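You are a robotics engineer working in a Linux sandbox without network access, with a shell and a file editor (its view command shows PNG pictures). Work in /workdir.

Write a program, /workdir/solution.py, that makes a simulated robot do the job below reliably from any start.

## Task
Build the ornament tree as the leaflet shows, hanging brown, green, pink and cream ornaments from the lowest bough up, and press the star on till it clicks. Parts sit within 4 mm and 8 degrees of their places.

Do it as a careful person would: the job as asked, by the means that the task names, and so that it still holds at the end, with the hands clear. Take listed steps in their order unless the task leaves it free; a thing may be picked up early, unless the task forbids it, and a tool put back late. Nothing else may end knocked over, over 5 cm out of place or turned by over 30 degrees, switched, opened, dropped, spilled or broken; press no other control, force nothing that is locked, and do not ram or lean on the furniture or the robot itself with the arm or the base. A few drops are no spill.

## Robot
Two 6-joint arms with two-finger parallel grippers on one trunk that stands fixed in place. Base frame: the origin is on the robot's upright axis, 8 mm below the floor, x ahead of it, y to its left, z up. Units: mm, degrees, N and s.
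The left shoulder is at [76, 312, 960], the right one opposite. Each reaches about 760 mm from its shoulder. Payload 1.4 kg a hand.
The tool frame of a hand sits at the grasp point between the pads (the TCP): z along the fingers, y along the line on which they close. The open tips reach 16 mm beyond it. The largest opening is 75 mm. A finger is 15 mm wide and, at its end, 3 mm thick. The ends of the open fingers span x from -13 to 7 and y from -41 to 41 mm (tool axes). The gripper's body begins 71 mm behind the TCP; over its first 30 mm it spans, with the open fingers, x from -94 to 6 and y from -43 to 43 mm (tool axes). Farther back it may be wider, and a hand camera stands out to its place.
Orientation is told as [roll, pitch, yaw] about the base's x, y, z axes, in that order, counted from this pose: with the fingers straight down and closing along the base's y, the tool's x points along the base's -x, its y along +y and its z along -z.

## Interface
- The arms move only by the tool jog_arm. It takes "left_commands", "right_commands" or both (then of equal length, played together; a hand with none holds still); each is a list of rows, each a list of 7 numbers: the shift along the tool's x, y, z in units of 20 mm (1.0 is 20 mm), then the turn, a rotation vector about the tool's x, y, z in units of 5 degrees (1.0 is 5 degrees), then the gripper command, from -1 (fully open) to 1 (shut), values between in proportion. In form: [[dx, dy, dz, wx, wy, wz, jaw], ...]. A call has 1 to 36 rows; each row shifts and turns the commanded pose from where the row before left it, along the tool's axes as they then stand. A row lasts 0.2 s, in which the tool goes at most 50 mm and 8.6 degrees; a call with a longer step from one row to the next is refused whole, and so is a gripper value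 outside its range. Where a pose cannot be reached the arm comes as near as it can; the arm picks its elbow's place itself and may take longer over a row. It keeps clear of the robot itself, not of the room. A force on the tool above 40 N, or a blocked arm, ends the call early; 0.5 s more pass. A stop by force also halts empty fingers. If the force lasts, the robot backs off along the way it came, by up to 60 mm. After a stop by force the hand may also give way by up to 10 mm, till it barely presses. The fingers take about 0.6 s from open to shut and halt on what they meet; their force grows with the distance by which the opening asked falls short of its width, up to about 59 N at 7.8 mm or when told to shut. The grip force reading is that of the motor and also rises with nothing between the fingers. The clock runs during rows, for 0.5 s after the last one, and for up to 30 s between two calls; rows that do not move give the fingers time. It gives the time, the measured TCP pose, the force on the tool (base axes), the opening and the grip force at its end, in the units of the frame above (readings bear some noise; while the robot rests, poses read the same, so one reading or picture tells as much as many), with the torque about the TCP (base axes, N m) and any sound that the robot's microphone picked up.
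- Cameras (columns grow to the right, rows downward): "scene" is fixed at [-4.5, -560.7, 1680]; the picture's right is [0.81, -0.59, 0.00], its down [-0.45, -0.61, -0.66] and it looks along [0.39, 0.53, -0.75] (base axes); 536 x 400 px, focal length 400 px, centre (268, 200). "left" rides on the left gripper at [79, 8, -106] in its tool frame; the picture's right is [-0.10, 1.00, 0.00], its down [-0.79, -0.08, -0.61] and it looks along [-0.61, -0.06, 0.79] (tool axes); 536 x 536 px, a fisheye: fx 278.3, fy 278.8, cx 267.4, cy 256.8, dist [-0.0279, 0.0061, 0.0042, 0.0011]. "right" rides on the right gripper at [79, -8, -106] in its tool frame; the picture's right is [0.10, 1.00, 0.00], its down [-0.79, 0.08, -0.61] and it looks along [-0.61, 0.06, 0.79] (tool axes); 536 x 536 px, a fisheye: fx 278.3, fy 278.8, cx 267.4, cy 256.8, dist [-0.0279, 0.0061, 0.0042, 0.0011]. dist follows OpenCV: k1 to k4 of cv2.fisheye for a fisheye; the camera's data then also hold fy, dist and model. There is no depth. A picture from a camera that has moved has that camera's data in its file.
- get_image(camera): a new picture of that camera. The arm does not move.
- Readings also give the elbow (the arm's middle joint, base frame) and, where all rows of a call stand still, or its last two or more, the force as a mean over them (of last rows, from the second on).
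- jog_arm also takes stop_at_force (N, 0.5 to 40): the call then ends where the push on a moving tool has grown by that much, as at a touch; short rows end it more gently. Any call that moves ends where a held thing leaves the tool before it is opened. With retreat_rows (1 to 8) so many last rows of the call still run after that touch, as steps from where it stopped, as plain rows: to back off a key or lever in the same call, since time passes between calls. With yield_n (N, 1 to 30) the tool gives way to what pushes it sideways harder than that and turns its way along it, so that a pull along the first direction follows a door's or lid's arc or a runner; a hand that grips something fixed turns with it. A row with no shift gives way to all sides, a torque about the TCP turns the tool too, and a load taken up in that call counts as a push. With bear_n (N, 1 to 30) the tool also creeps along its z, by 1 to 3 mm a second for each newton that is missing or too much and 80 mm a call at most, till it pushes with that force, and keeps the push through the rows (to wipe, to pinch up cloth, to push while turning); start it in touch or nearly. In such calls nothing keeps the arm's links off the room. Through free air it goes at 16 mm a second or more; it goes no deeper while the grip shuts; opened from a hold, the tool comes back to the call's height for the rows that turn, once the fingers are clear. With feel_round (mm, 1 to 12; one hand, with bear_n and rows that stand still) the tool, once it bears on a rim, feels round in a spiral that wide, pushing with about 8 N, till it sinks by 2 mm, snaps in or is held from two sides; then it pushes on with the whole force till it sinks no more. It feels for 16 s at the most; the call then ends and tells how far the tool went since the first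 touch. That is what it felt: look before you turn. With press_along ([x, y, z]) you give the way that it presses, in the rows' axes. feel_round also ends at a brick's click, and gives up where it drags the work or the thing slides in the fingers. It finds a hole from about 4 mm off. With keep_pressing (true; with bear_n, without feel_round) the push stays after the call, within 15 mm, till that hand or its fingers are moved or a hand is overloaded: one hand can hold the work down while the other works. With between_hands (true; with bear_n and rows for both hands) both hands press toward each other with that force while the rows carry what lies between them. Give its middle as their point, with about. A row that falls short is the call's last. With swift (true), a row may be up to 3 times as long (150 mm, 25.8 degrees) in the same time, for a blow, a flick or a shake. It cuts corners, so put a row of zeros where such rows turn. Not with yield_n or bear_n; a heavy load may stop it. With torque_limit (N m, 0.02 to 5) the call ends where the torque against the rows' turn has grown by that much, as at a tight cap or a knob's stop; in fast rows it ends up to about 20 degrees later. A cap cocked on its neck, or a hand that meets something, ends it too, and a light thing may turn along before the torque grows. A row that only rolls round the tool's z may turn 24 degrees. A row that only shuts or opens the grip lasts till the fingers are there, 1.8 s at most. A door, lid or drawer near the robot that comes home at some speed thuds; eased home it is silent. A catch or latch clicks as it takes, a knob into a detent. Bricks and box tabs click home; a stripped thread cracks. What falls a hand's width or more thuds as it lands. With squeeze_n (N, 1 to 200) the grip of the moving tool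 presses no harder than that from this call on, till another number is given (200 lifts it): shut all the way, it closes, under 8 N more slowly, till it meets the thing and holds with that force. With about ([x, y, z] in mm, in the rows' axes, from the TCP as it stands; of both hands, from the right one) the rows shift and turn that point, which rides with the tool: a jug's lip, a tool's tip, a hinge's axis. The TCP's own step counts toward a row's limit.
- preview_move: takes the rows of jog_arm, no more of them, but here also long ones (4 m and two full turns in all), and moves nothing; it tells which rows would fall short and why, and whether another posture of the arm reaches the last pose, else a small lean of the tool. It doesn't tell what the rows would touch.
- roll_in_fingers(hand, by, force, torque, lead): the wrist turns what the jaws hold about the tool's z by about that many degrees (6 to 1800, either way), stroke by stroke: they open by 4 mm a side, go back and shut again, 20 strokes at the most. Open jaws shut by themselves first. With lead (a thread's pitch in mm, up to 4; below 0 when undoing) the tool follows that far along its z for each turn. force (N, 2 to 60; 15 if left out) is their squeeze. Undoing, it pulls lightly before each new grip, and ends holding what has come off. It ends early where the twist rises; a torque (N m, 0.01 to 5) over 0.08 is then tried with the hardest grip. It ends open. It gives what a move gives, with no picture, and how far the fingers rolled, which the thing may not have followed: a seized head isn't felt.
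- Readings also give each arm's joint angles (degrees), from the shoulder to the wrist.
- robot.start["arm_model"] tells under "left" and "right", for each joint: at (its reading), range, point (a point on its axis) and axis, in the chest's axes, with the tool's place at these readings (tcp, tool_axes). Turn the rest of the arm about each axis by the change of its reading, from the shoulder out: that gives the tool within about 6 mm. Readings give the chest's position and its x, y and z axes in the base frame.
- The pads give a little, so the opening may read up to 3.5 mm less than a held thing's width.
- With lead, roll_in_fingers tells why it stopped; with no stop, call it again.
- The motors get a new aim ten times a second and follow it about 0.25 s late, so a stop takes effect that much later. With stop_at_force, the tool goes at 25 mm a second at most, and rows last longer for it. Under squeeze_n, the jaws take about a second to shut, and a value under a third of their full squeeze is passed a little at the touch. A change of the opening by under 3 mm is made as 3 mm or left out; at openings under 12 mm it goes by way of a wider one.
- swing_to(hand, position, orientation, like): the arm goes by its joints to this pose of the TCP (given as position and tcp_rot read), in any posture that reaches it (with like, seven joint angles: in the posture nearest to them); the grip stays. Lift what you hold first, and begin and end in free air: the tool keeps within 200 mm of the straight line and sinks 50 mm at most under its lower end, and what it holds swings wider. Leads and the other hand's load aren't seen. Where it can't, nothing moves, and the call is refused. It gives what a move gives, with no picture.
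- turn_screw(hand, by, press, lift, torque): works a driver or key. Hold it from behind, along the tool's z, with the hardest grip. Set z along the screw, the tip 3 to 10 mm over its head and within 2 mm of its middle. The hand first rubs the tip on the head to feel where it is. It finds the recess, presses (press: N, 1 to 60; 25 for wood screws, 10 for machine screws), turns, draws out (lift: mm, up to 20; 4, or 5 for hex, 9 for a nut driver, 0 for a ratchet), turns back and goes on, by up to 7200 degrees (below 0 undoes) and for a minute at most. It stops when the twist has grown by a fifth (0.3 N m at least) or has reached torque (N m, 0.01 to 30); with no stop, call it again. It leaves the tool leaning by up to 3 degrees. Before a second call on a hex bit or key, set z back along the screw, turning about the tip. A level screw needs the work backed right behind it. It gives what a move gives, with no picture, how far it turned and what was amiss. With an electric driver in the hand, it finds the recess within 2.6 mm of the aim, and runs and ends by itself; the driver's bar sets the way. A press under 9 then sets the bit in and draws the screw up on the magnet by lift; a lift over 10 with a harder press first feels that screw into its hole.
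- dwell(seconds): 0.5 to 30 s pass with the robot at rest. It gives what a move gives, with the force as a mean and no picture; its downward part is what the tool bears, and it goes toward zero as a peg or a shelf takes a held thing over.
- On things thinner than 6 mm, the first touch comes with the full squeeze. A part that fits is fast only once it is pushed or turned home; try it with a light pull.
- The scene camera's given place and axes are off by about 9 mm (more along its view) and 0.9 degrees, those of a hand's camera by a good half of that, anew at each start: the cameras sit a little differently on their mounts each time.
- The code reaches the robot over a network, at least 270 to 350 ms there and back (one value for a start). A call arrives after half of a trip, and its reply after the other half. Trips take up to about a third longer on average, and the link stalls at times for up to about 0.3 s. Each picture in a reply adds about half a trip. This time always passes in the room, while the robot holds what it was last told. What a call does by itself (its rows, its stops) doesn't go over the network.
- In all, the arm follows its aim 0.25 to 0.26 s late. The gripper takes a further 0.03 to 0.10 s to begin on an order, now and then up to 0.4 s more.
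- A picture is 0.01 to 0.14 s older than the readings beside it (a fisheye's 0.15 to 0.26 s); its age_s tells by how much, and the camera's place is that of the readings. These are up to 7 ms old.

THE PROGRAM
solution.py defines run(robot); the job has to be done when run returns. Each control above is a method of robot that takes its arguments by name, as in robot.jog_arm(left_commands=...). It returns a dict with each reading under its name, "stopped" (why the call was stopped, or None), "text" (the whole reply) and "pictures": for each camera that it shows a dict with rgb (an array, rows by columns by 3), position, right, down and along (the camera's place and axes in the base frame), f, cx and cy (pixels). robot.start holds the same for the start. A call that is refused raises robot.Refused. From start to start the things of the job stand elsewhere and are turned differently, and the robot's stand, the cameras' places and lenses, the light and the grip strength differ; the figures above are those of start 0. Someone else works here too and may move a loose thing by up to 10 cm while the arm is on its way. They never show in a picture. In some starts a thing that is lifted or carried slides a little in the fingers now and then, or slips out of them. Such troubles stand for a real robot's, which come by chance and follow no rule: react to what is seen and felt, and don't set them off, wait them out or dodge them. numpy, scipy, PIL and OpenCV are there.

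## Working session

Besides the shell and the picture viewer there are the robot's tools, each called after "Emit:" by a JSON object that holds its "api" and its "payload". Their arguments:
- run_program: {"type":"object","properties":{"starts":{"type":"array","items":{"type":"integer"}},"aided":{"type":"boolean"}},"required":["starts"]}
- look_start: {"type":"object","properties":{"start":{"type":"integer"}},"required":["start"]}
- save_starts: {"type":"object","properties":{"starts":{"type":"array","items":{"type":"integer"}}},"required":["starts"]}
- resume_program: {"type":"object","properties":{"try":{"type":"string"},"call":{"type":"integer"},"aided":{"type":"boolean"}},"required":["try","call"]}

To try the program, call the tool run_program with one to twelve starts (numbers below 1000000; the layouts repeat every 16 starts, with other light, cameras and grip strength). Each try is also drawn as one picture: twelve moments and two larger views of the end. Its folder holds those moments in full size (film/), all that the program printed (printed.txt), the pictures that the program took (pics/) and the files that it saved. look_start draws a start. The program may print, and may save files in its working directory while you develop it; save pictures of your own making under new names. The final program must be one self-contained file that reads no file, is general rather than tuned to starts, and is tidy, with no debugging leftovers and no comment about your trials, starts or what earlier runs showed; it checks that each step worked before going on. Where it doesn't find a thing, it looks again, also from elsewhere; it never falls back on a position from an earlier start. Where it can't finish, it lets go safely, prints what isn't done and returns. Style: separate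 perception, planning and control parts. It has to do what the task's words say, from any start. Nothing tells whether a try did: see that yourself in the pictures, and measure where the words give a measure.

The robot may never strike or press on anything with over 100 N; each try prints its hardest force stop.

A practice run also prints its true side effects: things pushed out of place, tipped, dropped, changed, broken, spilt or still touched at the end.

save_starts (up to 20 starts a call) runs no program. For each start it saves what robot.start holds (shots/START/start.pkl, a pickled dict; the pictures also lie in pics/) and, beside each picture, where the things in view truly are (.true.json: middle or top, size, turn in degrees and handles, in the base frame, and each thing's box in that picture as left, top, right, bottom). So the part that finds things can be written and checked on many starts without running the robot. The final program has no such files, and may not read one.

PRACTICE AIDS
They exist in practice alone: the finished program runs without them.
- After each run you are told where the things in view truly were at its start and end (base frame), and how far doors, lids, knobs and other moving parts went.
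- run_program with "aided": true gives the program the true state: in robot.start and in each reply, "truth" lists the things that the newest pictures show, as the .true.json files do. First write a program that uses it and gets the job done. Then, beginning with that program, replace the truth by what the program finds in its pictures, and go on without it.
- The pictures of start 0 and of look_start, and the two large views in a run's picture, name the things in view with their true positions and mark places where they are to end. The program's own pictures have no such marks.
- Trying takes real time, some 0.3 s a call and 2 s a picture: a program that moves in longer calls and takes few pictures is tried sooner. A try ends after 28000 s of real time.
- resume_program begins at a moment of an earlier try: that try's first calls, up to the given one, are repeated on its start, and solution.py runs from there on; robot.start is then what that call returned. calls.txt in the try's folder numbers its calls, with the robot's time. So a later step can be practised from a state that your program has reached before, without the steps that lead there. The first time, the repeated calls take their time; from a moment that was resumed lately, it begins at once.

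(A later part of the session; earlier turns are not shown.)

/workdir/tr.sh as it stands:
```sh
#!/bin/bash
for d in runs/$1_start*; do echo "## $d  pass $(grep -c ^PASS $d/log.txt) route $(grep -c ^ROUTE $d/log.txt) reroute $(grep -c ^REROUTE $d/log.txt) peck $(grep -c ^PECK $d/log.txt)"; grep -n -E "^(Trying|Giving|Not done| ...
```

Emit:
{"api": "run_program", "payload": {"starts": [53,54,59,63,77,82,67,72,78,108]}}

```text
start 53: the program ran to its end; ended at 2113 s after 743 calls; force stops 0; side effects: none; picture: runs/030_start53/film.png
truly, at the start (base frame, mm): ornament tree stand middle [397.0, 195.0, 867.0], turned -174.0 degrees; turned trunk middle [209.0, -298.0, 755.0], turned 168.0 degrees; longest fir bough middle [522.0, 454.0, 772.0], turned -98.0 degrees; little brown paper ball middle [293.0, 8.0, 795.0], turned 116.0 degrees; little brown paper ball middle [258.0, -174.0, 795.0], turned -167.0 degrees; trunk bead middle [317.0, -217.0, 774.0], turned -101.0 degrees; long fir bough middle [460.0, 463.0, 772.0], turned -98.0 degrees; little green paper ball middle [349.0, -45.0, 795.0], turned -101.0 degrees; little green paper ball middle [334.0, -123.0, 795.0], turned -101.0 degrees; trunk bead middle [381.0, -229.0, 774.0], turned -101.0 degrees; short fir bough middle [398.0, 472.0, 772.0], turned -98.0 degrees; little pink paper drop middle [422.0, -59.0, 795.0], turned -101.0 degrees; little pink paper drop middle [406.0, -137.0, 795.0], turned -101.0 degrees; trunk bead middle [445.0, -242.0, 774.0], turned -101.0 degrees; shortest fir bough middle [344.0, 536.0, 772.0], turned -98.0 degrees; little cream paper drop middle [495.0, -73.0, 795.0], turned -101.0 degrees
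truly, at the end (base frame, mm): ornament tree stand middle [395.0, 191.0, 867.0], turned -176.0 degrees; turned trunk middle [395.0, 191.0, 793.0], turned 94.0 degrees; longest fir bough middle [395.0, 191.0, 833.0], turned 94.0 degrees; little brown paper ball middle [389.0, 301.0, 796.0], turned 93.0 degrees; little brown paper ball middle [402.0, 82.0, 796.0], turned 93.0 degrees; trunk bead middle [395.0, 191.0, 855.0], turned -86.0 degrees; long fir bough middle [395.0, 191.0, 879.0], turned -176.0 degrees; little green paper ball middle [304.0, 184.0, 842.0], turned 4.0 degrees; little green paper ball middle [487.0, 199.0, 842.0], turned 4.0 degrees; trunk bead middle [395.0, 191.0, 902.0], turned -85.0 degrees; short fir bough middle [395.0, 191.0, 926.0], turned -86.0 degrees; little pink paper drop middle [392.0, 263.0, 889.0], turned -87.0 degrees; little pink paper drop middle [401.0, 119.0, 889.0], turned -85.0 degrees; trunk bead middle [395.0, 191.0, 949.0], turned -86.0 degrees; shortest fir bough middle [395.0, 191.0, 973.0], turned -176.0 degrees; little cream paper drop middle [342.0, 187.0, 936.0], turned 5.0 degrees

start 54: the program ran to its end; ended at 2153 s after 736 calls; force stops 0; side effects: none; picture: runs/030_start54/film.png
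truly, at the start (base frame, mm): ornament tree stand middle [327.0, 204.0, 864.0], turned 113.0 degrees; turned trunk middle [331.0, -173.0, 786.0], turned -92.0 degrees; longest fir bough middle [399.0, 476.0, 769.0], turned -93.0 degrees; little brown paper ball middle [252.0, 49.0, 753.0], turned 19.0 degrees; little brown paper ball middle [257.0, -230.0, 792.0], turned -36.0 degrees; trunk bead middle [338.0, -225.0, 771.0], turned -77.0 degrees; long fir bough middle [336.0, 479.0, 769.0], turned -93.0 degrees; little green paper ball middle [298.0, -55.0, 792.0], turned -77.0 degrees; little green paper ball middle [481.0, -311.0, 754.0], turned -140.0 degrees; trunk bead middle [401.0, -211.0, 771.0], turned -77.0 degrees; short fir bough middle [273.0, 483.0, 769.0], turned -93.0 degrees; little pink paper drop middle [370.0, -39.0, 792.0], turned -77.0 degrees; little pink paper drop middle [387.0, -117.0, 792.0], turned -77.0 degrees; trunk bead middle [465.0, -197.0, 771.0], turned -77.0 degrees; shortest fir bough middle [214.0, 542.0, 769.0], turned -93.0 degrees; little cream paper drop middle [442.0, -22.0, 792.0], turned -77.0 degrees
truly, at the end (base frame, mm): ornament tree stand middle [329.0, 203.0, 864.0], turned 113.0 degrees; turned trunk middle [329.0, 203.0, 790.0], turned -68.0 degrees; longest fir bough middle [329.0, 203.0, 830.0], turned -157.0 degrees; little brown paper ball middle [429.0, 247.0, 793.0], turned 24.0 degrees; little brown paper ball middle [227.0, 161.0, 793.0], turned -158.0 degrees; trunk bead middle [329.0, 204.0, 946.0], turned -67.0 degrees; long fir bough middle [329.0, 203.0, 877.0], turned -67.0 degrees; little green paper ball middle [292.0, 287.0, 840.0], turned -64.0 degrees; little green paper ball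 middle [364.0, 118.0, 840.0], turned 112.0 degrees; trunk bead middle [329.0, 203.0, 852.0], turned -66.0 degrees; short fir bough middle [329.0, 203.0, 924.0], turned -157.0 degrees; little pink paper drop middle [263.0, 174.0, 887.0], turned 24.0 degrees; little pink paper drop middle [394.0, 233.0, 887.0], turned -157.0 degrees; trunk bead middle [329.0, 203.0, 899.0], turned -68.0 degrees; shortest fir bough middle [329.0, 203.0, 971.0], turned 114.0 degrees; little cream paper drop middle [307.0, 253.0, 934.0], turned -68.0 degrees

start 59: the program ran to its end; ended at 2180 s after 749 calls; force stops 0; side effects: none; picture: runs/030_start59/film.png
truly, at the start (base frame, mm): ornament tree stand middle [411.0, 59.0, 864.0], turned -111.0 degrees; turned trunk middle [331.0, -269.0, 786.0], turned -59.0 degrees; longest fir bough middle [560.0, 374.0, 769.0], turned -85.0 degrees; little brown paper ball middle [361.0, -109.0, 792.0], turned -91.0 degrees; little brown paper ball middle [359.0, -189.0, 792.0], turned -91.0 degrees; trunk bead middle [433.0, -286.0, 771.0], turned -91.0 degrees; long fir bough middle [497.0, 369.0, 769.0], turned -85.0 degrees; little green paper ball middle [435.0, -111.0, 792.0], turned -91.0 degrees; little green paper ball middle [371.0, -394.0, 754.0], turned 32.0 degrees; trunk bead middle [498.0, -287.0, 771.0], turned -91.0 degrees; short fir bough middle [434.0, 364.0, 769.0], turned -85.0 degrees; little pink paper drop middle [509.0, -112.0, 792.0], turned -91.0 degrees; little pink paper drop middle [507.0, -192.0, 792.0], turned -91.0 degrees; trunk bead middle [563.0, -288.0, 771.0], turned -91.0 degrees; shortest fir bough middle [367.0, 413.0, 769.0], turned -85.0 degrees; little cream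 paper drop middle [583.0, -113.0, 792.0], turned -91.0 degrees
truly, at the end (base frame, mm): ornament tree stand middle [412.0, 60.0, 864.0], turned -110.0 degrees; turned trunk middle [412.0, 60.0, 790.0], turned -20.0 degrees; longest fir bough middle [412.0, 60.0, 830.0], turned 70.0 degrees; little brown paper ball middle [374.0, -43.0, 793.0], turned -110.0 degrees; little brown paper ball middle [449.0, 163.0, 793.0], turned -110.0 degrees; trunk bead middle [412.0, 60.0, 852.0], turned -20.0 degrees; long fir bough middle [412.0, 60.0, 877.0], turned 160.0 degrees; little green paper ball middle [325.0, 91.0, 840.0], turned 161.0 degrees; little green paper ball middle [498.0, 27.0, 840.0], turned 159.0 degrees; trunk bead middle [412.0, 60.0, 899.0], turned -110.0 degrees; short fir bough middle [412.0, 60.0, 924.0], turned 70.0 degrees; little pink paper drop middle [386.0, -7.0, 887.0], turned -111.0 degrees; little pink paper drop middle [436.0, 128.0, 887.0], turned -110.0 degrees; trunk bead middle [412.0, 60.0, 946.0], turned -110.0 degrees; shortest fir bough middle [412.0, 60.0, 971.0], turned 160.0 degrees; little cream paper drop middle [361.0, 79.0, 934.0], turned -20.0 degrees

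start 63: the program ran to its end; ended at 2243 s after 771 calls; force stops 0; side effects: none; picture: runs/030_start63/film.png
truly, at the start (base frame, mm): ornament tree stand middle [469.0, 166.0, 873.0], turned -170.0 degrees; turned trunk middle [221.0, -338.0, 761.0], turned -32.0 degrees; longest fir bough middle [510.0, 432.0, 778.0], turned -102.0 degrees; little brown paper ball middle [255.0, -230.0, 801.0], turned 64.0 degrees; little brown paper ball middle [256.0, -141.0, 801.0], turned -100.0 degrees; trunk bead middle [315.0, -247.0, 780.0], turned -100.0 degrees; long fir bough middle [448.0, 445.0, 778.0], turned -102.0 degrees; little green paper ball middle [365.0, 26.0, 763.0], turned 165.0 degrees; little green paper ball middle [329.0, -153.0, 801.0], turned -100.0 degrees; trunk bead middle [379.0, -258.0, 780.0], turned -100.0 degrees; short fir bough middle [386.0, 458.0, 778.0], turned -102.0 degrees; little pink paper drop middle [415.0, -86.0, 801.0], turned -100.0 degrees; little pink paper drop middle [402.0, -165.0, 801.0], turned -100.0 degrees; trunk bead middle [444.0, -269.0, 780.0], turned -100.0 degrees; shortest fir bough middle [336.0, 524.0, 778.0], turned -102.0 degrees; little cream paper drop middle [488.0, -99.0, 801.0], turned -100.0 degrees
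truly, at the end (base frame, mm): ornament tree stand middle [470.0, 168.0, 873.0], turned -175.0 degrees; turned trunk middle [470.0, 168.0, 799.0], turned 95.0 degrees; longest fir bough middle [470.0, 168.0, 839.0], turned 95.0 degrees; little brown paper ball middle [481.0, 59.0, 802.0], turned 96.0 degrees; little brown paper ball middle [459.0, 277.0, 802.0], turned -84.0 degrees; trunk bead middle [470.0, 168.0, 955.0], turned -85.0 degrees; long fir bough middle [470.0, 168.0, 886.0], turned -174.0 degrees; little green paper ball middle [379.0, 157.0, 849.0], turned -173.0 degrees; little green paper ball middle [562.0, 177.0, 849.0], turned 4.0 degrees; trunk bead middle [470.0, 168.0, 861.0], turned -85.0 degrees; short fir bough middle [470.0, 168.0, 933.0], turned 95.0 degrees; little pink paper drop middle [465.0, 240.0, 896.0], turned -86.0 degrees; little pink paper drop middle [477.0, 97.0, 896.0], turned -85.0 degrees; trunk bead middle [470.0, 168.0, 908.0], turned -85.0 degrees; shortest fir bough middle [470.0, 168.0, 980.0], turned -175.0 degrees; little cream paper drop middle [417.0, 164.0, 943.0], turned 5.0 degrees

start 77: the program ran to its end; ended at 2380 s after 836 calls; force stops 0; side effects: none; picture: runs/030_start77/film.png
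truly, at the start (base frame, mm): ornament tree stand middle [400.0, 168.0, 864.0], turned 136.0 degrees; turned trunk middle [423.0, 3.0, 786.0], turned 74.0 degrees; longest fir bough middle [489.0, 530.0, 768.0], turned -79.0 degrees; little brown paper ball middle [335.0, -207.0, 792.0], turned -114.0 degrees; little brown paper ball middle [338.0, -329.0, 753.0], turned 143.0 degrees; trunk bead middle [420.0, -214.0, 771.0], turned -94.0 degrees; long fir bough middle [427.0, 518.0, 768.0], turned -79.0 degrees; little green paper ball middle [419.0, -322.0, 753.0], turned 177.0 degrees; little green paper ball middle [335.0, 6.0, 792.0], turned 3.0 degrees; trunk bead middle [485.0, -219.0, 771.0], turned -94.0 degrees; short fir bough middle [365.0, 506.0, 768.0], turned -79.0 degrees; little pink paper drop middle [505.0, -45.0, 792.0], turned -94.0 degrees; little pink paper drop middle [499.0, -125.0, 792.0], turned -94.0 degrees; trunk bead middle [549.0, -224.0, 771.0], turned -94.0 degrees; shortest fir bough middle [293.0, 548.0, 768.0], turned -79.0 degrees; little cream paper drop middle [578.0, -51.0, 792.0], turned -94.0 degrees
truly, at the end (base frame, mm): ornament tree stand middle [404.0, 165.0, 864.0], turned 131.0 degrees; turned trunk middle [404.0, 165.0, 790.0], turned -139.0 degrees; longest fir bough middle [404.0, 165.0, 829.0], turned 130.0 degrees; little brown paper ball middle [332.0, 248.0, 792.0], turned 131.0 degrees; little brown paper ball middle [476.0, 82.0, 792.0], turned 131.0 degrees; trunk bead middle [404.0, 165.0, 946.0], turned -139.0 degrees; long fir bough middle [404.0, 165.0, 876.0], turned 41.0 degrees; little green paper ball middle [473.0, 226.0, 839.0], turned 42.0 degrees; little green paper ball middle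 [336.0, 103.0, 839.0], turned 42.0 degrees; trunk bead middle [405.0, 165.0, 852.0], turned -138.0 degrees; short fir bough middle [404.0, 165.0, 923.0], turned -49.0 degrees; little pink paper drop middle [356.0, 218.0, 886.0], turned -48.0 degrees; little pink paper drop middle [451.0, 110.0, 886.0], turned -50.0 degrees; trunk bead middle [405.0, 165.0, 899.0], turned -49.0 degrees; shortest fir bough middle [404.0, 165.0, 970.0], turned -138.0 degrees; little cream paper drop middle [363.0, 130.0, 933.0], turned -139.0 degrees

start 82: the program ran to its end; ended at 2428 s after 833 calls; force stops 0; side effects: none; picture: runs/030_start82/film.png
truly, at the start (base frame, mm): ornament tree stand middle [466.0, 286.0, 867.0], turned 3.0 degrees; turned trunk middle [317.0, -88.0, 789.0], turned -60.0 degrees; longest fir bough middle [474.0, 590.0, 772.0], turned -86.0 degrees; little brown paper ball middle [321.0, 57.0, 795.0], turned -84.0 degrees; little brown paper ball middle [329.0, -22.0, 795.0], turned -84.0 degrees; trunk bead middle [414.0, -109.0, 774.0], turned -84.0 degrees; long fir bough middle [412.0, 586.0, 772.0], turned -86.0 degrees; little green paper ball middle [368.0, -231.0, 757.0], turned -135.0 degrees; little green paper ball middle [399.0, -58.0, 795.0], turned -168.0 degrees; trunk bead middle [479.0, -102.0, 774.0], turned -84.0 degrees; short fir bough middle [349.0, 581.0, 772.0], turned -86.0 degrees; little pink paper drop middle [468.0, 72.0, 795.0], turned -84.0 degrees; little pink paper drop middle [476.0, -7.0, 795.0], turned -84.0 degrees; trunk bead middle [544.0, -96.0, 774.0], turned -84.0 degrees; shortest fir bough middle [282.0, 632.0, 772.0], turned -86.0 degrees; little cream paper drop middle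 [542.0, 80.0, 795.0], turned -84.0 degrees
truly, at the end (base frame, mm): ornament tree stand middle [470.0, 285.0, 867.0], turned 4.0 degrees; turned trunk middle [470.0, 285.0, 793.0], turned 4.0 degrees; longest fir bough middle [470.0, 285.0, 833.0], turned 94.0 degrees; little brown paper ball middle [462.0, 395.0, 796.0], turned -85.0 degrees; little brown paper ball middle [479.0, 176.0, 796.0], turned 95.0 degrees; trunk bead middle [470.0, 285.0, 949.0], turned -86.0 degrees; long fir bough middle [471.0, 285.0, 880.0], turned 5.0 degrees; little green paper ball middle [562.0, 291.0, 843.0], turned -1.0 degrees; little green paper ball middle [379.0, 279.0, 843.0], turned -176.0 degrees; trunk bead middle [470.0, 285.0, 855.0], turned 5.0 degrees; short fir bough middle [471.0, 285.0, 927.0], turned 94.0 degrees; little pink paper drop middle [466.0, 357.0, 890.0], turned -86.0 degrees; little pink paper drop middle [477.0, 213.0, 890.0], turned 95.0 degrees; trunk bead middle [470.0, 285.0, 902.0], turned -85.0 degrees; shortest fir bough middle [471.0, 285.0, 974.0], turned -175.0 degrees; little cream paper drop middle [417.0, 282.0, 937.0], turned 4.0 degrees

start 67: the program ran to its end; ended at 2316 s after 811 calls; force stops 0; side effects: none; picture: runs/030_start67/film.png
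truly, at the start (base frame, mm): ornament tree stand middle [447.0, 13.0, 863.0], turned -107.0 degrees; turned trunk middle [231.0, -440.0, 751.0], turned 158.0 degrees; longest fir bough middle [643.0, 262.0, 768.0], turned -99.0 degrees; little brown paper ball middle [321.0, -139.0, 791.0], turned -83.0 degrees; little brown paper ball middle [300.0, -256.0, 791.0], turned -109.0 degrees; trunk bead middle [340.0, -371.0, 770.0], turned -109.0 degrees; long fir bough middle [581.0, 272.0, 768.0], turned -99.0 degrees; little green paper ball middle [397.0, -205.0, 791.0], turned -109.0 degrees; little green paper ball middle [370.0, -280.0, 791.0], turned -109.0 degrees; trunk bead middle [401.0, -392.0, 770.0], turned -109.0 degrees; short fir bough middle [518.0, 282.0, 768.0], turned -99.0 degrees; little pink paper drop middle [466.0, -230.0, 791.0], turned -109.0 degrees; little pink paper drop middle [440.0, -305.0, 791.0], turned -109.0 degrees; trunk bead middle [463.0, -414.0, 770.0], turned -109.0 degrees; shortest fir bough middle [465.0, 347.0, 768.0], turned -99.0 degrees; little cream paper drop middle [536.0, -254.0, 791.0], turned -109.0 degrees
truly, at the end (base frame, mm): ornament tree stand middle [447.0, 12.0, 863.0], turned -110.0 degrees; turned trunk middle [447.0, 13.0, 789.0], turned -20.0 degrees; longest fir bough middle [447.0, 12.0, 829.0], turned -18.0 degrees; little brown paper ball middle [343.0, 47.0, 792.0], turned 162.0 degrees; little brown paper ball middle [552.0, -22.0, 792.0], turned -18.0 degrees; trunk bead middle [447.0, 12.0, 851.0], turned -110.0 degrees; long fir bough middle [447.0, 12.0, 876.0], turned 70.0 degrees; little green paper ball middle [417.0, -75.0, 839.0], turned -109.0 degrees; little green paper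 ball middle [479.0, 98.0, 839.0], turned -110.0 degrees; trunk bead middle [447.0, 13.0, 898.0], turned -111.0 degrees; short fir bough middle [447.0, 12.0, 923.0], turned 162.0 degrees; little pink paper drop middle [379.0, 35.0, 886.0], turned 155.0 degrees; little pink paper drop middle [516.0, -9.0, 886.0], turned 162.0 degrees; trunk bead middle [447.0, 13.0, 945.0], turned -108.0 degrees; shortest fir bough middle [447.0, 13.0, 970.0], turned -110.0 degrees; little cream paper drop middle [430.0, -39.0, 933.0], turned -112.0 degrees

start 72: the program ran to its end; ended at 2573 s after 863 calls; force stops 0; side effects: none; picture: runs/030_start72/film.png
truly, at the start (base frame, mm): ornament tree stand middle [339.0, 218.0, 877.0], turned -167.0 degrees; turned trunk middle [195.0, -119.0, 799.0], turned -102.0 degrees; longest fir bough middle [505.0, 538.0, 781.0], turned -95.0 degrees; little brown paper ball middle [248.0, 121.0, 766.0], turned 130.0 degrees; little brown paper ball middle [213.0, -63.0, 805.0], turned -113.0 degrees; trunk bead middle [247.0, -180.0, 784.0], turned -113.0 degrees; long fir bough middle [442.0, 543.0, 781.0], turned -95.0 degrees; little green paper ball middle [312.0, -18.0, 805.0], turned -113.0 degrees; little green paper ball middle [281.0, -91.0, 805.0], turned -113.0 degrees; trunk bead middle [306.0, -205.0, 784.0], turned -113.0 degrees; short fir bough middle [380.0, 549.0, 781.0], turned -95.0 degrees; little pink paper drop middle [380.0, -46.0, 805.0], turned -113.0 degrees; little pink paper drop middle [350.0, -120.0, 805.0], turned -113.0 degrees; trunk bead middle [366.0, -230.0, 784.0], turned -113.0 degrees; shortest fir bough middle [322.0, 610.0, 781.0], turned -95.0 degrees; little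 cream paper drop middle [449.0, -75.0, 805.0], turned -113.0 degrees
truly, at the end (base frame, mm): ornament tree stand middle [339.0, 215.0, 877.0], turned -173.0 degrees; turned trunk middle [338.0, 215.0, 803.0], turned 7.0 degrees; longest fir bough middle [339.0, 215.0, 842.0], turned -175.0 degrees; little brown paper ball middle [449.0, 223.0, 805.0], turned -177.0 degrees; little brown paper ball middle [229.0, 208.0, 805.0], turned -176.0 degrees; trunk bead middle [339.0, 215.0, 865.0], turned -174.0 degrees; long fir bough middle [339.0, 215.0, 889.0], turned 97.0 degrees; little green paper ball middle [327.0, 306.0, 852.0], turned -82.0 degrees; little green paper ball middle [352.0, 124.0, 852.0], turned -82.0 degrees; trunk bead middle [339.0, 216.0, 912.0], turned -84.0 degrees; short fir bough middle [339.0, 215.0, 936.0], turned -173.0 degrees; little pink paper drop middle [267.0, 208.0, 899.0], turned 6.0 degrees; little pink paper drop middle [410.0, 223.0, 899.0], turned 7.0 degrees; trunk bead middle [339.0, 215.0, 959.0], turned -83.0 degrees; shortest fir bough middle [339.0, 215.0, 983.0], turned 97.0 degrees; little cream paper drop middle [334.0, 269.0, 946.0], turned -85.0 degrees

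start 78: the program ran to its end; ended at 2194 s after 767 calls; force stops 0; side effects: none; picture: runs/030_start78/film.png
truly, at the start (base frame, mm): ornament tree stand middle [372.0, 198.0, 873.0], turned 25.0 degrees; turned trunk middle [283.0, -203.0, 795.0], turned 27.0 degrees; longest fir bough middle [484.0, 484.0, 778.0], turned -81.0 degrees; little brown paper ball middle [275.0, -58.0, 801.0], turned -82.0 degrees; little brown paper ball middle [222.0, 50.0, 762.0], turned -159.0 degrees; trunk bead middle [375.0, -221.0, 780.0], turned -82.0 degrees; long fir bough middle [421.0, 475.0, 778.0], turned -81.0 degrees; little green paper ball middle [349.0, -48.0, 801.0], turned -82.0 degrees; little green paper ball middle [487.0, -315.0, 763.0], turned 45.0 degrees; trunk bead middle [439.0, -212.0, 780.0], turned -82.0 degrees; short fir bough middle [359.0, 466.0, 778.0], turned -81.0 degrees; little pink paper drop middle [422.0, -38.0, 801.0], turned -82.0 degrees; little pink paper drop middle [433.0, -117.0, 801.0], turned -82.0 degrees; trunk bead middle [503.0, -203.0, 780.0], turned -82.0 degrees; shortest fir bough middle [288.0, 511.0, 778.0], turned -81.0 degrees; little cream paper drop middle [495.0, -27.0, 801.0], turned -82.0 degrees
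truly, at the end (base frame, mm): ornament tree stand middle [375.0, 199.0, 873.0], turned 25.0 degrees; turned trunk middle [376.0, 199.0, 799.0], turned 25.0 degrees; longest fir bough middle [375.0, 199.0, 839.0], turned 25.0 degrees; little brown paper ball middle [275.0, 154.0, 802.0], turned 24.0 degrees; little brown paper ball middle [475.0, 246.0, 802.0], turned -155.0 degrees; trunk bead middle [375.0, 199.0, 908.0], turned -66.0 degrees; long fir bough middle [375.0, 199.0, 886.0], turned 115.0 degrees; little green paper ball middle [338.0, 283.0, 849.0], turned -66.0 degrees; little green paper ball middle [413.0, 115.0, 849.0], turned 114.0 degrees; trunk bead middle [375.0, 199.0, 861.0], turned -65.0 degrees; short fir bough middle [375.0, 199.0, 933.0], turned 25.0 degrees; little pink paper drop middle [310.0, 170.0, 896.0], turned 24.0 degrees; little pink paper drop middle [440.0, 230.0, 896.0], turned -155.0 degrees; trunk bead middle [376.0, 199.0, 955.0], turned -65.0 degrees; shortest fir bough middle [375.0, 199.0, 980.0], turned 115.0 degrees; little cream paper drop middle [354.0, 248.0, 943.0], turned -65.0 degrees

start 108: the program ran to its end; ended at 2595 s after 938 calls; force stops 1, the hardest at 40 N; side effects: none; picture: runs/030_start108/film.png
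truly, at the start (base frame, mm): ornament tree stand middle [562.0, 130.0, 872.0], turned -110.0 degrees; turned trunk middle [449.0, -336.0, 761.0], turned 1.0 degrees; longest fir bough middle [637.0, 520.0, 777.0], turned -80.0 degrees; little brown paper ball middle [368.0, -56.0, 800.0], turned -89.0 degrees; little brown paper ball middle [369.0, -136.0, 800.0], turned -89.0 degrees; trunk bead middle [446.0, -230.0, 779.0], turned -89.0 degrees; long fir bough middle [574.0, 509.0, 777.0], turned -80.0 degrees; little green paper ball middle [374.0, -271.0, 800.0], turned 130.0 degrees; little green paper ball middle [443.0, -135.0, 800.0], turned -89.0 degrees; trunk bead middle [511.0, -229.0, 779.0], turned -89.0 degrees; short fir bough middle [512.0, 498.0, 777.0], turned -80.0 degrees; little pink paper drop middle [516.0, -54.0, 800.0], turned -89.0 degrees; little pink paper drop middle [517.0, -134.0, 800.0], turned -89.0 degrees; shortest fir bough middle [441.0, 542.0, 777.0], turned -80.0 degrees; little cream paper drop middle [590.0, -53.0, 800.0], turned -89.0 degrees; little cream paper drop middle [591.0, -133.0, 800.0], turned -89.0 degrees
truly, at the end (base frame, mm): ornament tree stand middle [517.0, 197.0, 872.0], turned -112.0 degrees; turned trunk middle [517.0, 197.0, 798.0], turned 159.0 degrees; longest fir bough middle [517.0, 197.0, 838.0], turned 68.0 degrees; little brown paper ball middle [476.0, 95.0, 801.0], turned -112.0 degrees; little brown paper ball middle [556.0, 299.0, 801.0], turned -111.0 degrees; trunk bead middle [517.0, 197.0, 954.0], turned -114.0 degrees; long fir bough middle [517.0, 197.0, 885.0], turned -22.0 degrees; little green paper ball middle [602.0, 162.0, 848.0], turned 158.0 degrees; little green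 paper ball middle [431.0, 230.0, 848.0], turned -21.0 degrees; trunk bead middle [517.0, 197.0, 860.0], turned 68.0 degrees; short fir bough middle [517.0, 197.0, 932.0], turned 66.0 degrees; little pink paper drop middle [547.0, 262.0, 895.0], turned -115.0 degrees; little pink paper drop middle [487.0, 132.0, 895.0], turned -121.0 degrees; trunk bead middle [517.0, 197.0, 907.0], turned 68.0 degrees; shortest fir bough middle [517.0, 197.0, 979.0], turned -22.0 degrees; little cream paper drop middle [466.0, 216.0, 942.0], turned -22.0 degrees
```

```bash
cd /workdir; ls runs | tail -12; ./tr.sh 030; cat fin.py
```

```text
028_start92
029_start92
030_start108
030_start53
030_start54
030_start59
030_start63
030_start67
030_start72
030_start77
030_start78
030_start82
## runs/030_start108  pass 12 route 19 reroute 2 peck 0
96:Trying again: the place of the trunk is not to be seen.
440:!!960 l n7 [582.2 458.7 823.2]  F [-1. 0. 0.] w 0.0 stopped in row 7 (left hand): the held thing left the tool; the commanded pose is now the measured one
441:Trying again: the long bough slipped out of the left hand.
1177:!!2397 l n1 {'squeeze_n': 200.0} [441.1 340.4 783.6]  F [-3. -1. 3.] w 24.3 stopped in row 1 (left hand): the force on the tool passed its limit at 40 N (the readings are from after the stop); the commanded pose is 
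1231:Trying again: the star did not go onto the post.
1320:The tree is complete.
## runs/030_start53  pass 8 route 17 reroute 0 peck 0
1112:The tree is complete.
## runs/030_start54  pass 7 route 17 reroute 0 peck 0
1108:The tree is complete.
## runs/030_start59  pass 11 route 17 reroute 0 peck 0
243:Trying again: the left hand missed the brown ball.
492:NOWAY 1 [[-34.5, -28.3, 100.4, 74.3, 90.3, -19.7], [87.0, 26.2, 114.8, 44.2, 168.4, 31.4]] [28. 25.]
1134:The tree is complete.
## runs/030_start63  pass 8 route 17 reroute 1 peck 0
232:Trying again: the left hand missed the brown ball.
1158:The tree is complete.
## runs/030_start67  pass 12 route 18 reroute 2 peck 0
352:!!768 r n22 {'squeeze_n': 5, 'stop_at_force': 12} [441.9 11.9 866.2]  F [-1. -1. -4.] w 30.2 stopped in row 22 (right hand): the force on the tool changed by as much as was asked; the commanded pose now lies on the r
1195:The tree is complete.
## runs/030_start72  pass 10 route 22 reroute 1 peck 0
359:NOWAY 1 [[31.4, 17.9, 118.3, -74.3, 37.5, 39.2], [34.4, -0.2, 147.0, 31.9, 100.0, 47.7]] [43. 8.]
360:Trying again: found no free way for the arm.
368:NOWAY -1 [[30.4, -39.1, 151.7, 11.5, 99.0, 51.2], [87.8, 13.8, 114.5, -13.7, 129.0, -26.4]] [18. 25.]
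379:NOWAY 1 [[51.5, 13.9, 114.3, 10.2, 108.3, 60.1], [34.4, 15.8, 133.0, 47.0, 104.7, 51.7]] [45. 8.]
380:Trying again: found no free way for the arm.
418:Trying again: the place of the brown ball is not to be seen.
421:NOWAY 1 [[32.9, 15.3, 133.8, 46.6, 102.8, 50.8], [53.9, 51.3, 60.6, 56.6, 122.5, -62.7]] [ 8. 45.]
422:Trying again: found no free way for the arm.
424:NOWAY 1 [[32.9, 15.3, 133.8, 46.6, 102.8, 50.8], [-0.5, 49.1, 73.5, 62.8, 98.6, 8.2]] [ 8. 40.]
425:Trying again: found no free way for the arm.
427:NOWAY 1 [[32.9, 15.3, 133.8, 46.6, 102.8, 50.8], [40.3, 29.6, 106.6, 35.6, 91.8, -83.0]] [ 8. 40.]
428:Trying again: found no free way for the arm.
430:NOWAY 1 [[32.9, 15.3, 133.8, 46.6, 102.8, 50.8], [-19.4, 30.2, 106.4, 54.3, 90.1, 86.3]] [ 8. 40.]
431:Trying again: found no free way for the arm.
455:NOWAY 1 [[-9.9, 31.7, 100.9, 47.4, 99.2, 57.0], [32.1, -1.6, 147.5, 32.6, 98.0, 44.8]] [17. 8.]
456:Trying again: found no free way for the arm.
1301:The tree is complete.
## runs/030_start77  pass 8 route 19 reroute 2 peck 0
332:Trying again: the bead is no longer where it was.
687:Trying again: the short bough did not go onto the post.
1228:The tree is complete.
## runs/030_start78  pass 7 route 18 reroute 1 peck 0
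1021:!!2010 l n1 {'squeeze_n': 200.0} [209.2 419.7 782. ]  F [-1. -0. 0.] w 0.0 stopped in row 1 (left hand): the held thing left the tool; the commanded pose is now the measured one
1024:Trying again: the left hand missed the star.
1150:The tree is complete.
## runs/030_start82  pass 10 route 17 reroute 0 peck 1
263:NOWAY -1 [[-35.0, -27.5, 99.1, 76.0, 89.9, -20.0], [71.2, 75.9, 43.7, -3.4, 153.6, -3.6]] [30. 25.]
946:!!1935 l n7 [538. 0.9 823.3]  F [-0. 1. -1.] w 34.0 stopped in row 7 (left hand): the held thing left the tool; the commanded pose is now the measured one
947:Trying again: the cream drop slipped out of the left hand.
1201:The tree is complete.
# fin.py RUN : last review pictures of each try (needs the practice pickles)
exec(open('dev.py').read());ims=[]
for d in sorted(glob.glob(f'runs/{sys.argv[1]}_start*')):
    run=d[5:];n=len(glob.glob(d+'/p[0-9]*.pkl'));k=max(int(f.split('/w')[-1][:-4]) for f in glob.glob(d+'/w[0-9]*.pkl'));W=W_of(run,k)
    A=[P(run,j) for j in range(n-4,n)];c=apply(W.stand,[0,0,-70.])
    for ax in (1,0):
        p=max(A,key=lambda p:abs(unit((p.eye-c)*[1,1,0])@W.stand[:3,ax]));r=unit(np.cross(c-p.eye,EZ));u=np.cross(r,unit(c-p.eye))
        im=ortho(p,c,r,u,(-115,115),(-150,190),0.75,0,1.15);cv2.putText(im,run,(3,14),0,0.5,(0,0,255));ims.append(im)
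ims+=[0*ims[0]]*(-len(ims)%6)
cv2.imwrite('v/fin.png',np.vstack([np.hstack(ims[k:k+6]) for k in range(0,len(ims),6)]))
```

```bash
cd /workdir; timeout 200 python3 fin.py 030; cat ev.sh; ./ev.sh 030_start108 60 130
```

```text
#!/bin/bash
# ev.sh RUN_startS from to : terse events
awk -v a=${2:-1} -v b=${3:-99999} 'NR>=a && NR<=b && /^([A-Z=!]|shot)/ {print NR": "substr($0,1,150)}' runs/$1/log.txt | tr -s ' '
67: shot 3 hold_out 0.78 walnut0.86 hole0.61 | 0.70 grey0.71
69: PASS -2.7 [30.41] [-0. 3. 24.] [0.99 0.12 0. ] [ 0.11 -0.9 -0.42]
76: shot 4 hand_over 0.85 walnut0.87 hole0.81 | 0.67 grey0.69
80: shot 5 hand_over 0.73 walnut0.72 hole0.77 | 0.71 grey0.73
86: ROUTE left 0.0
93: shot 6 aim_at 0.88 walnut0.90 hole0.58 | 0.01 wood0.00 walnut0.02 | 0.83 grey0.85
96: Trying again: the place of the trunk is not to be seen.
104: shot 7 hold_out 0.75 walnut0.82 hole0.30 | 0.59 grey0.60
113: shot 8 square_up 0.05 wood0.00 walnut0.04
```

View /workdir/v/fin.png

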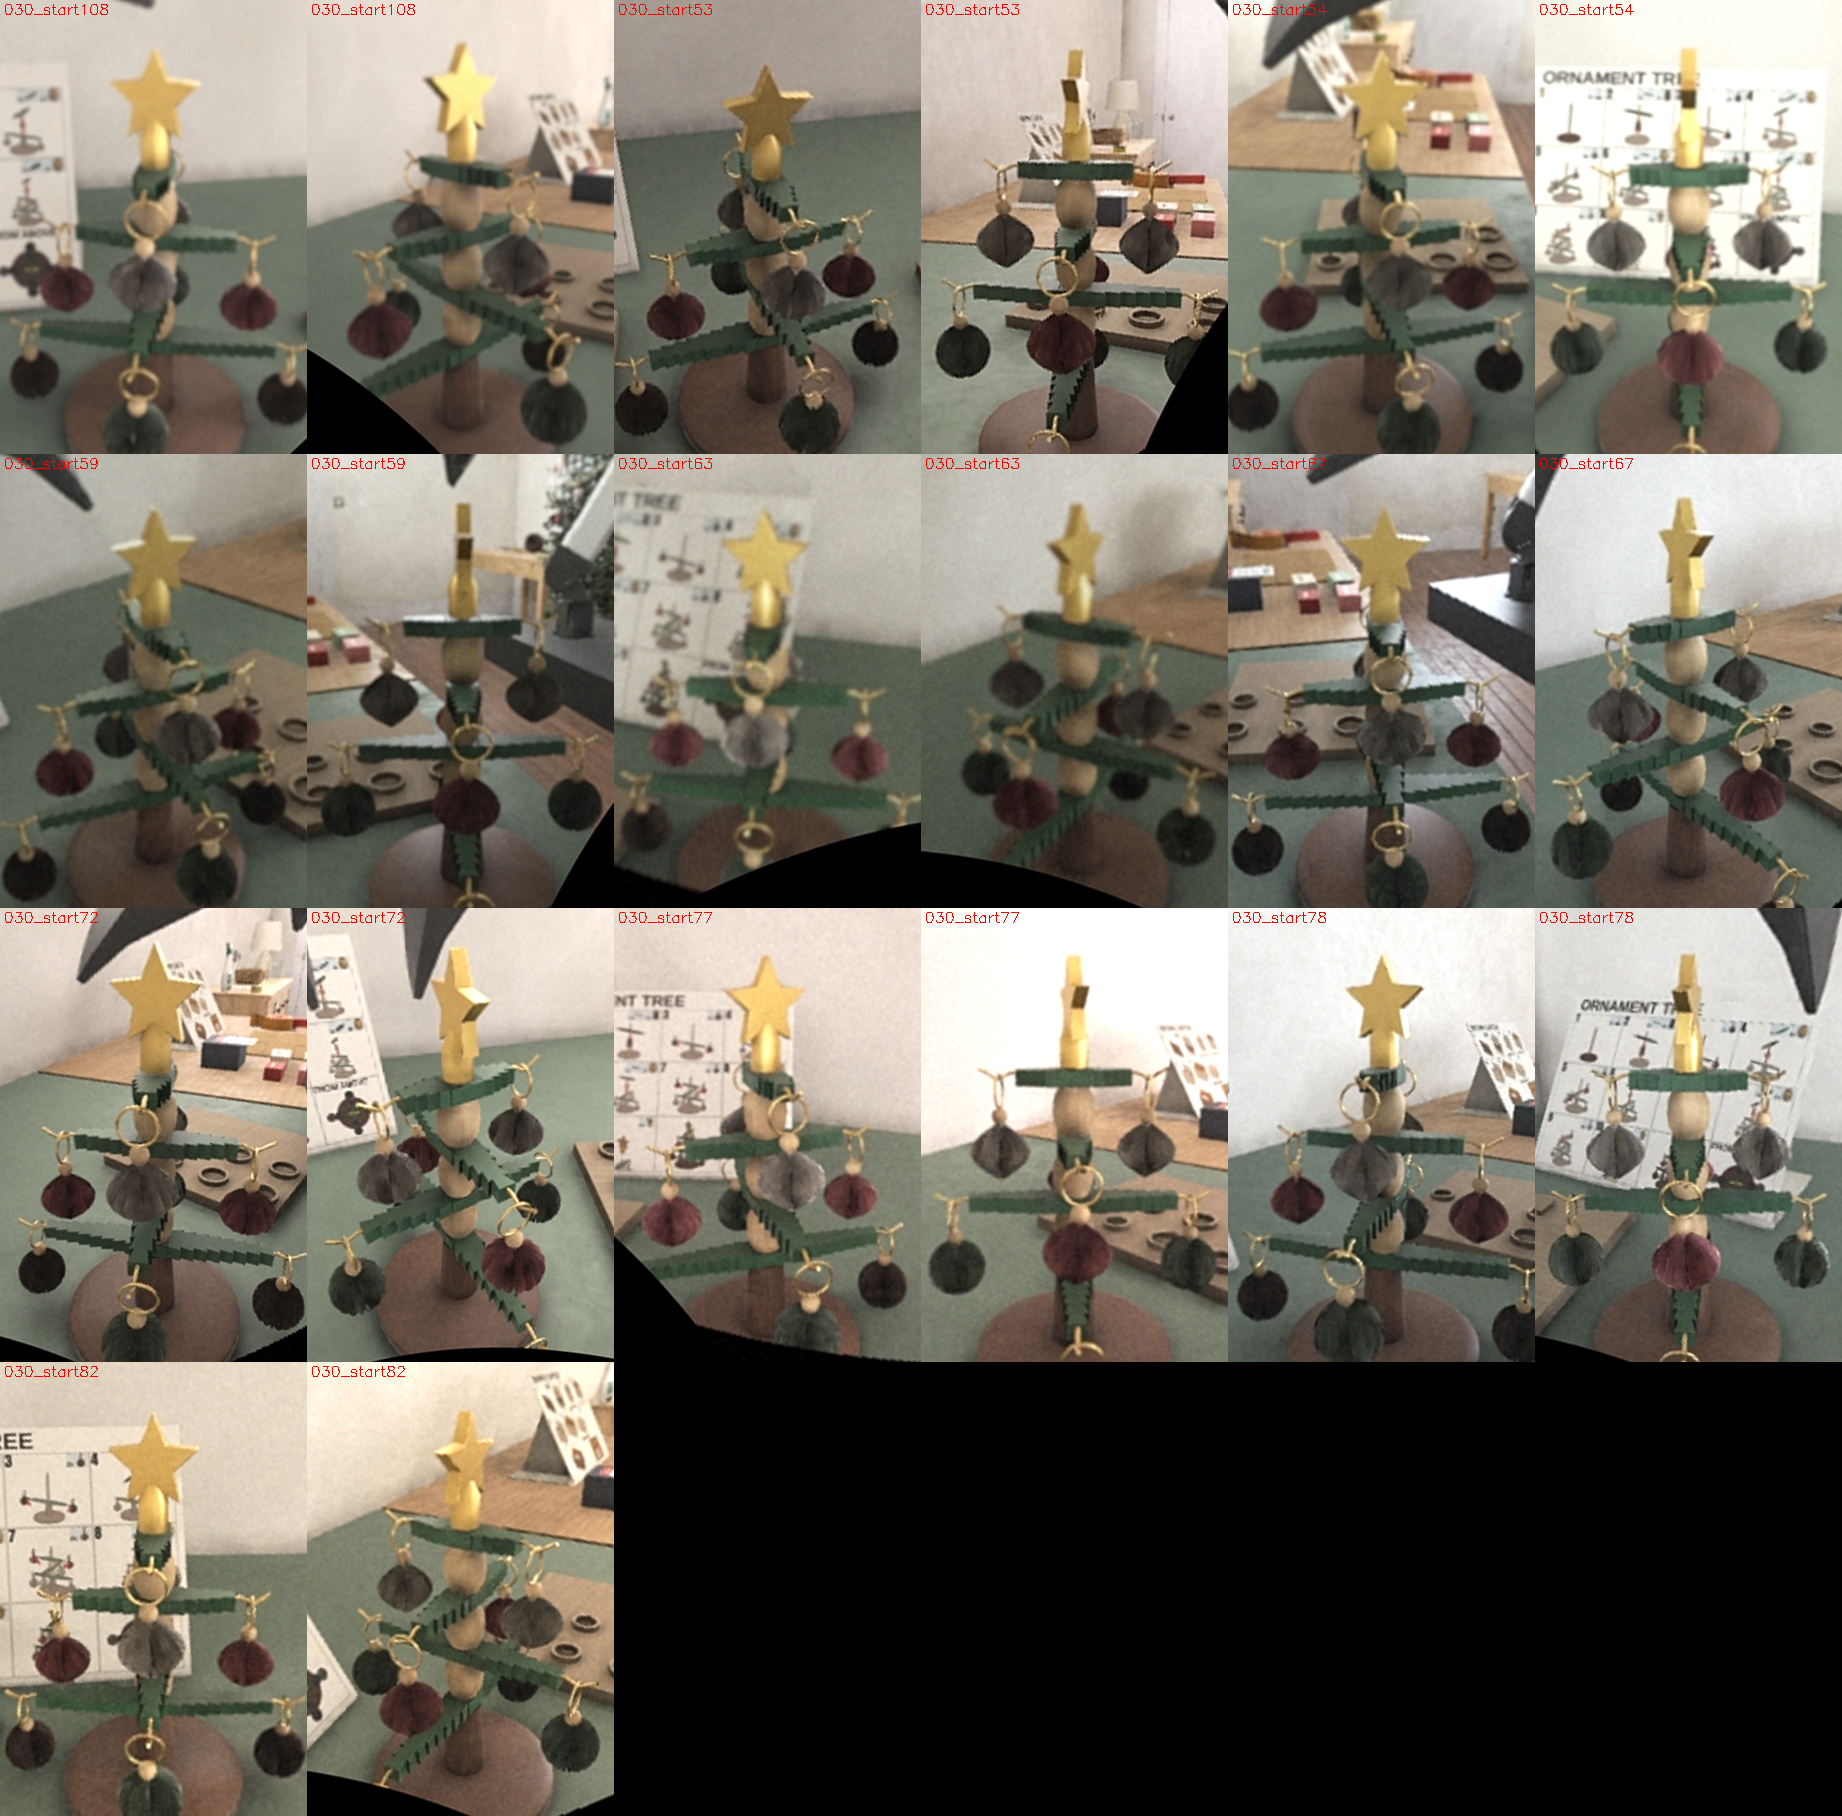

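```bash
cd /workdir; for r in 108 67; do echo "### $r"; grep -n "=====" runs/030_start$r/log.txt | grep -A1 pink; done; grep -n "=====" runs/030_start82/log.txt | grep -A1 green; cat sl.sh
```

```text
### 108
813:===== pink drop 1719.6 332 23:45:01
862:===== pink drop 1806.5 347 23:46:29
907:===== bead 1879.3 359 23:47:34
### 67
684:===== pink drop 1396.5 268 23:40:29
732:===== pink drop 1488.4 285 23:42:24
815:===== bead 1640.9 306 23:45:13
432:===== green ball 946.5 204 23:30:34
478:===== green ball 1031.2 215 23:32:02
544:===== bead 1152.2 229 23:34:12
#!/bin/bash
sed -n "$2p" runs/$1/log.txt | tr -s ' ' | cut -c1-260
```

```bash
cd /workdir; sed -n 145,178p src/i_grasp.py; sed -n 228,330p src/i_grasp.py
```

```text
    return (table.half - abs(apply(inverse(table.pose), places)))[:, :2].min(1)


def varied(tools, merit, count, apart=25.0):
    """Indices of the best tool poses that differ clearly from each other."""
    merit, chosen = merit.copy(), []
    marks = apply(tools, np.array([[0, 0, 0], [0, 0, -70], [70, 0, -70]]))
    while len(chosen) < count and merit.max() > -np.inf:
        chosen.append(merit.argmax())
        merit[norm(marks - marks[chosen[-1]]).max(-1) < apart] = -np.inf
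    return np.array(chosen, int)


@dataclass(eq=False)
class Step:
    """One part's way onto the tree, as its poses in the stand's frame; an ornament's step names that of its bough."""

    kind: Kind
    way: np.ndarray
    limb: object = None

    def variants(self, fineness):
        """(cost, way): the way itself, and makeshifts that leave the part to swing or slide into its place."""
        if self.kind.family == "ornament":
            ring = frame(RING_HEIGHT * EZ)
            grid = itertools.product(*(range(-most, most + 1, step // fineness) for most, step in ((80, 20), (20, 20), (32, 16))))
            return [(norm(np.divide(turns, (11, 8, 7))), self.way @ ring @ frame(axes=rotation(turns)) @ inverse(ring))
                    for turns in grid]
        heights = {"bough": (0, 25, 70, 130), "star": (0,)}.get(self.kind.family, (0, 25))
        return [(height / 25, raised(self.way, [0, 0, height])) for height in heights
                if height < self.way[1, 2, 3] - self.way[2, 2, 3] - 12]


@dataclass

    def routes(self, dearest, fineness=1):
        """All routes up to a cost, the cheaper ones first."""
        return sorted((Route(step, way @ alike, cost) for step in self.anchors for cost, way in step.variants(fineness)
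                       if cost <= dearest for alike in self.kind.alike), key=lambda route: route.cost)

    def placing(self, model, grasps, route, strict=True):
        """For each grasp, the merit of taking the part along a route and letting go of it."""
        way = self.anchors[route.step] @ route.way
        dense = np.concatenate([way[:1]] + [straight(a, b, 25) for a, b in itertools.pairwise(way)])[::-1]
        wanted, cost = grasps.placing > -np.inf, route.cost - grasps.placing
        if self.kind is STAR:
            pressing = model.solve(way[-1] @ grasps.tool)
            wanted &= model.slack(pressing + STAR_PUSHES[-1] * model.give(pressing)) > 3 * strict
        elif self.kind.family == "ornament":
            wanted &= gaps(carried_spheres(dense, self.kind.spheres[:1]), self.blocks).min() > -5
        else:
            dense = np.concatenate([dense, way[1] @ turn(EZ, [WIGGLE, -WIGGLE])])
            rocked = way[1] @ turn(CORNERS, 6) @ grasps.tool[wanted, None]
            cost[wanted] += np.mean(model.slack(model.solve(rocked)) < 3, -1) * 4
        leaving = withdrawn(way[-1] @ grasps.tool, [0, 15, 30, APPROACH])
        legs = [(dense @ grasps.tool[:, None], grasps.width, self.blocks),
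                (leaving, grasps.width + SPARE, self.blocks + Part(self.kind, way[-1]).blocks)]
        return ease(model, legs, wanted, strict) - cost

    def placeable(self, model):
        return self.grasps.carrying + np.max([self.placing(model, self.grasps, route) for route in self.routes(self.leeway)], 0)

    def route_for(self, model, grasp):
        """The best route for an arm that holds the part like this; None if there is none."""
        best, chosen = -np.inf, None
        for route in self.routes(self.leeway + 2.9, fineness=2):
            if route.cost < -best and (merit := self.placing(model, grasp, route, strict=False)[0]) > best:
                best, chosen = merit, route
        return chosen

    def offers(self, model, count=2500):
        """Postures in which an arm may hold a part out to the other one, and their merits."""
        places = self.random.uniform([300, -130, 880], [540, 130, 1160], (count, 3))
        pitch, roll, spin = self.random.uniform([-135, -80, -112], [0, 80, 112], (count, 3)).T
        joints = model.solve(frame(places) @ tool_axes(bearing(places - model.base[:3, 3]), pitch, roll) @ turn(EZ, spin))
        merit = np.minimum(inland(self.table, places) - 200, 0) / 150 - (places[:, 2] - 880) / 600
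        merit -= 5 / np.maximum(model.slack(joints), 1)
        good = Space(model, self.blocks).clearance(joints) > 25
        return joints[good], merit[good]

    def finger_room(self, giver, held, taken):
        """The least gap between the two hands as the taker comes in and the giver draws back."""
        between, room = inverse(held.tool) @ taken.tool, FAR
        for opening, back, ahead in ((0, 0, (0, 20, APPROACH)), (SPARE, 0, (0,)), (SPARE, 20, (0,)), (SPARE, APPROACH, (0,))):
            hand = [Cluster(carried_spheres(frame(-back * EZ), hand_spheres(giver.side, round(held.width[0] + opening))))]
            for distance in ahead:
                tools = between @ frame(-distance * EZ)
                room = np.minimum(room, hand_gaps(-giver.side, tools, taken.width if opening else taken.gape, hand))
        return room

    def arm_room(self, giver, held, meeting):
        """The least gap round the arms at a hand-over, but for that between the hands."""
        taker, tool = self.partner(giver), giver.tool(meeting.joints)
        giving = Space(giver, self.blocks, held.width[0], carried_spheres(inverse(held.tool[0]), self.kind.spheres))
        taking = Space(taker, self.blocks)
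        joints = taker.solve(withdrawn(tool @ inverse(held.tool[0]) @ meeting.grasp.tool[0], [0, APPROACH]))
        room = min(giving.clearance(giver.solve(withdrawn(tool, [0, APPROACH]))).min(), taking.clearance(joints).min())
        if room < 0:
            return room
        spheres, (links, hand) = taking.spheres(taker.links(joints)), giving.obstacles(meeting.joints)
        return min(room, gaps(spheres, [links]).min(), gaps(spheres[:, :ARM_SPHERES], [hand]).min())

    def still_meets(self, giver, held, meeting):
        return self.finger_room(giver, held, meeting.grasp)[0] > 1.5 and self.arm_room(giver, held, meeting) > 8

    def meetings(self, giver, held, merit):
        """Hand-overs from a grasp to grasps of the other hand with the given merits, the better ones first."""
        taker, (postures, offer_merit) = self.partner(giver), self.offers(giver)
        if self.kind.family == "bough":
            # Seen end on, a bough is hard to aim at.
            merit = merit + np.minimum(norm(apply(self.grasps.tool, CAMERA)[:, 1:]) - 80, 0) / 25
        chosen = np.union1d(varied(self.grasps.tool, merit, 200, 12), varied(self.grasps.tool, merit, 150, 45))
        room = self.finger_room(giver, held, self.grasps[chosen])
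        chosen, merit = chosen[room > 4], merit[chosen[room > 4]] - 8 / room[room > 4]
        parts = giver.tool(postures) @ inverse(held.tool[0])
        for k in varied(self.grasps.tool[chosen], merit, 40) if len(chosen) else ():
            taken = self.grasps[chosen[k:k + 1]]
            slack = taker.slack(taker.solve(withdrawn(parts @ taken.tool[0], [0, APPROACH]))).min(-1)
            total = np.where(slack > 8, merit[k] + offer_merit - 10 / np.maximum(slack, 1), -np.inf)
            meetings = (Meeting(total[p], postures[p], taken) for p in np.argsort(-total)[:min(5, np.count_nonzero(slack > 8))])
            yield from itertools.islice((meeting for meeting in meetings if self.arm_room(giver, held, meeting) > 18), 1)

    def meeting(self, giver, held, twice=True):
        """The best hand-over after which the taker can place the part, or else pass it back for that."""
        taker = self.partner(giver)
        found = list(itertools.islice(self.meetings(giver, held, self.placeable(taker)), 4))
        if twice and not found:
            for meeting in itertools.islice(self.meetings(giver, held, self.grasps.carrying + self.grasps.placing), 8):
                if second := self.meeting(taker, meeting.grasp, twice=False):
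                    found.append(Meeting(meeting.merit + second.merit, meeting.joints, meeting.grasp))
        return max(found, key=lambda meeting: meeting.merit, default=None)

    def picking(self, model, part, bed, spare):
        """For each grasp, the merit of taking up a loose part with the hand opened wider than it by the spare."""
        tools = lifted(part.pose @ self.grasps.tool, [0, 7, 14, 22, 32, APPROACH])
        width, blocks = self.grasps.width, self.blocks + bed
        return ease(model, [(tools, width + spare, blocks), (tools[:, :1], width, blocks)], width > 0) - (SPARE - spare) / 3
```

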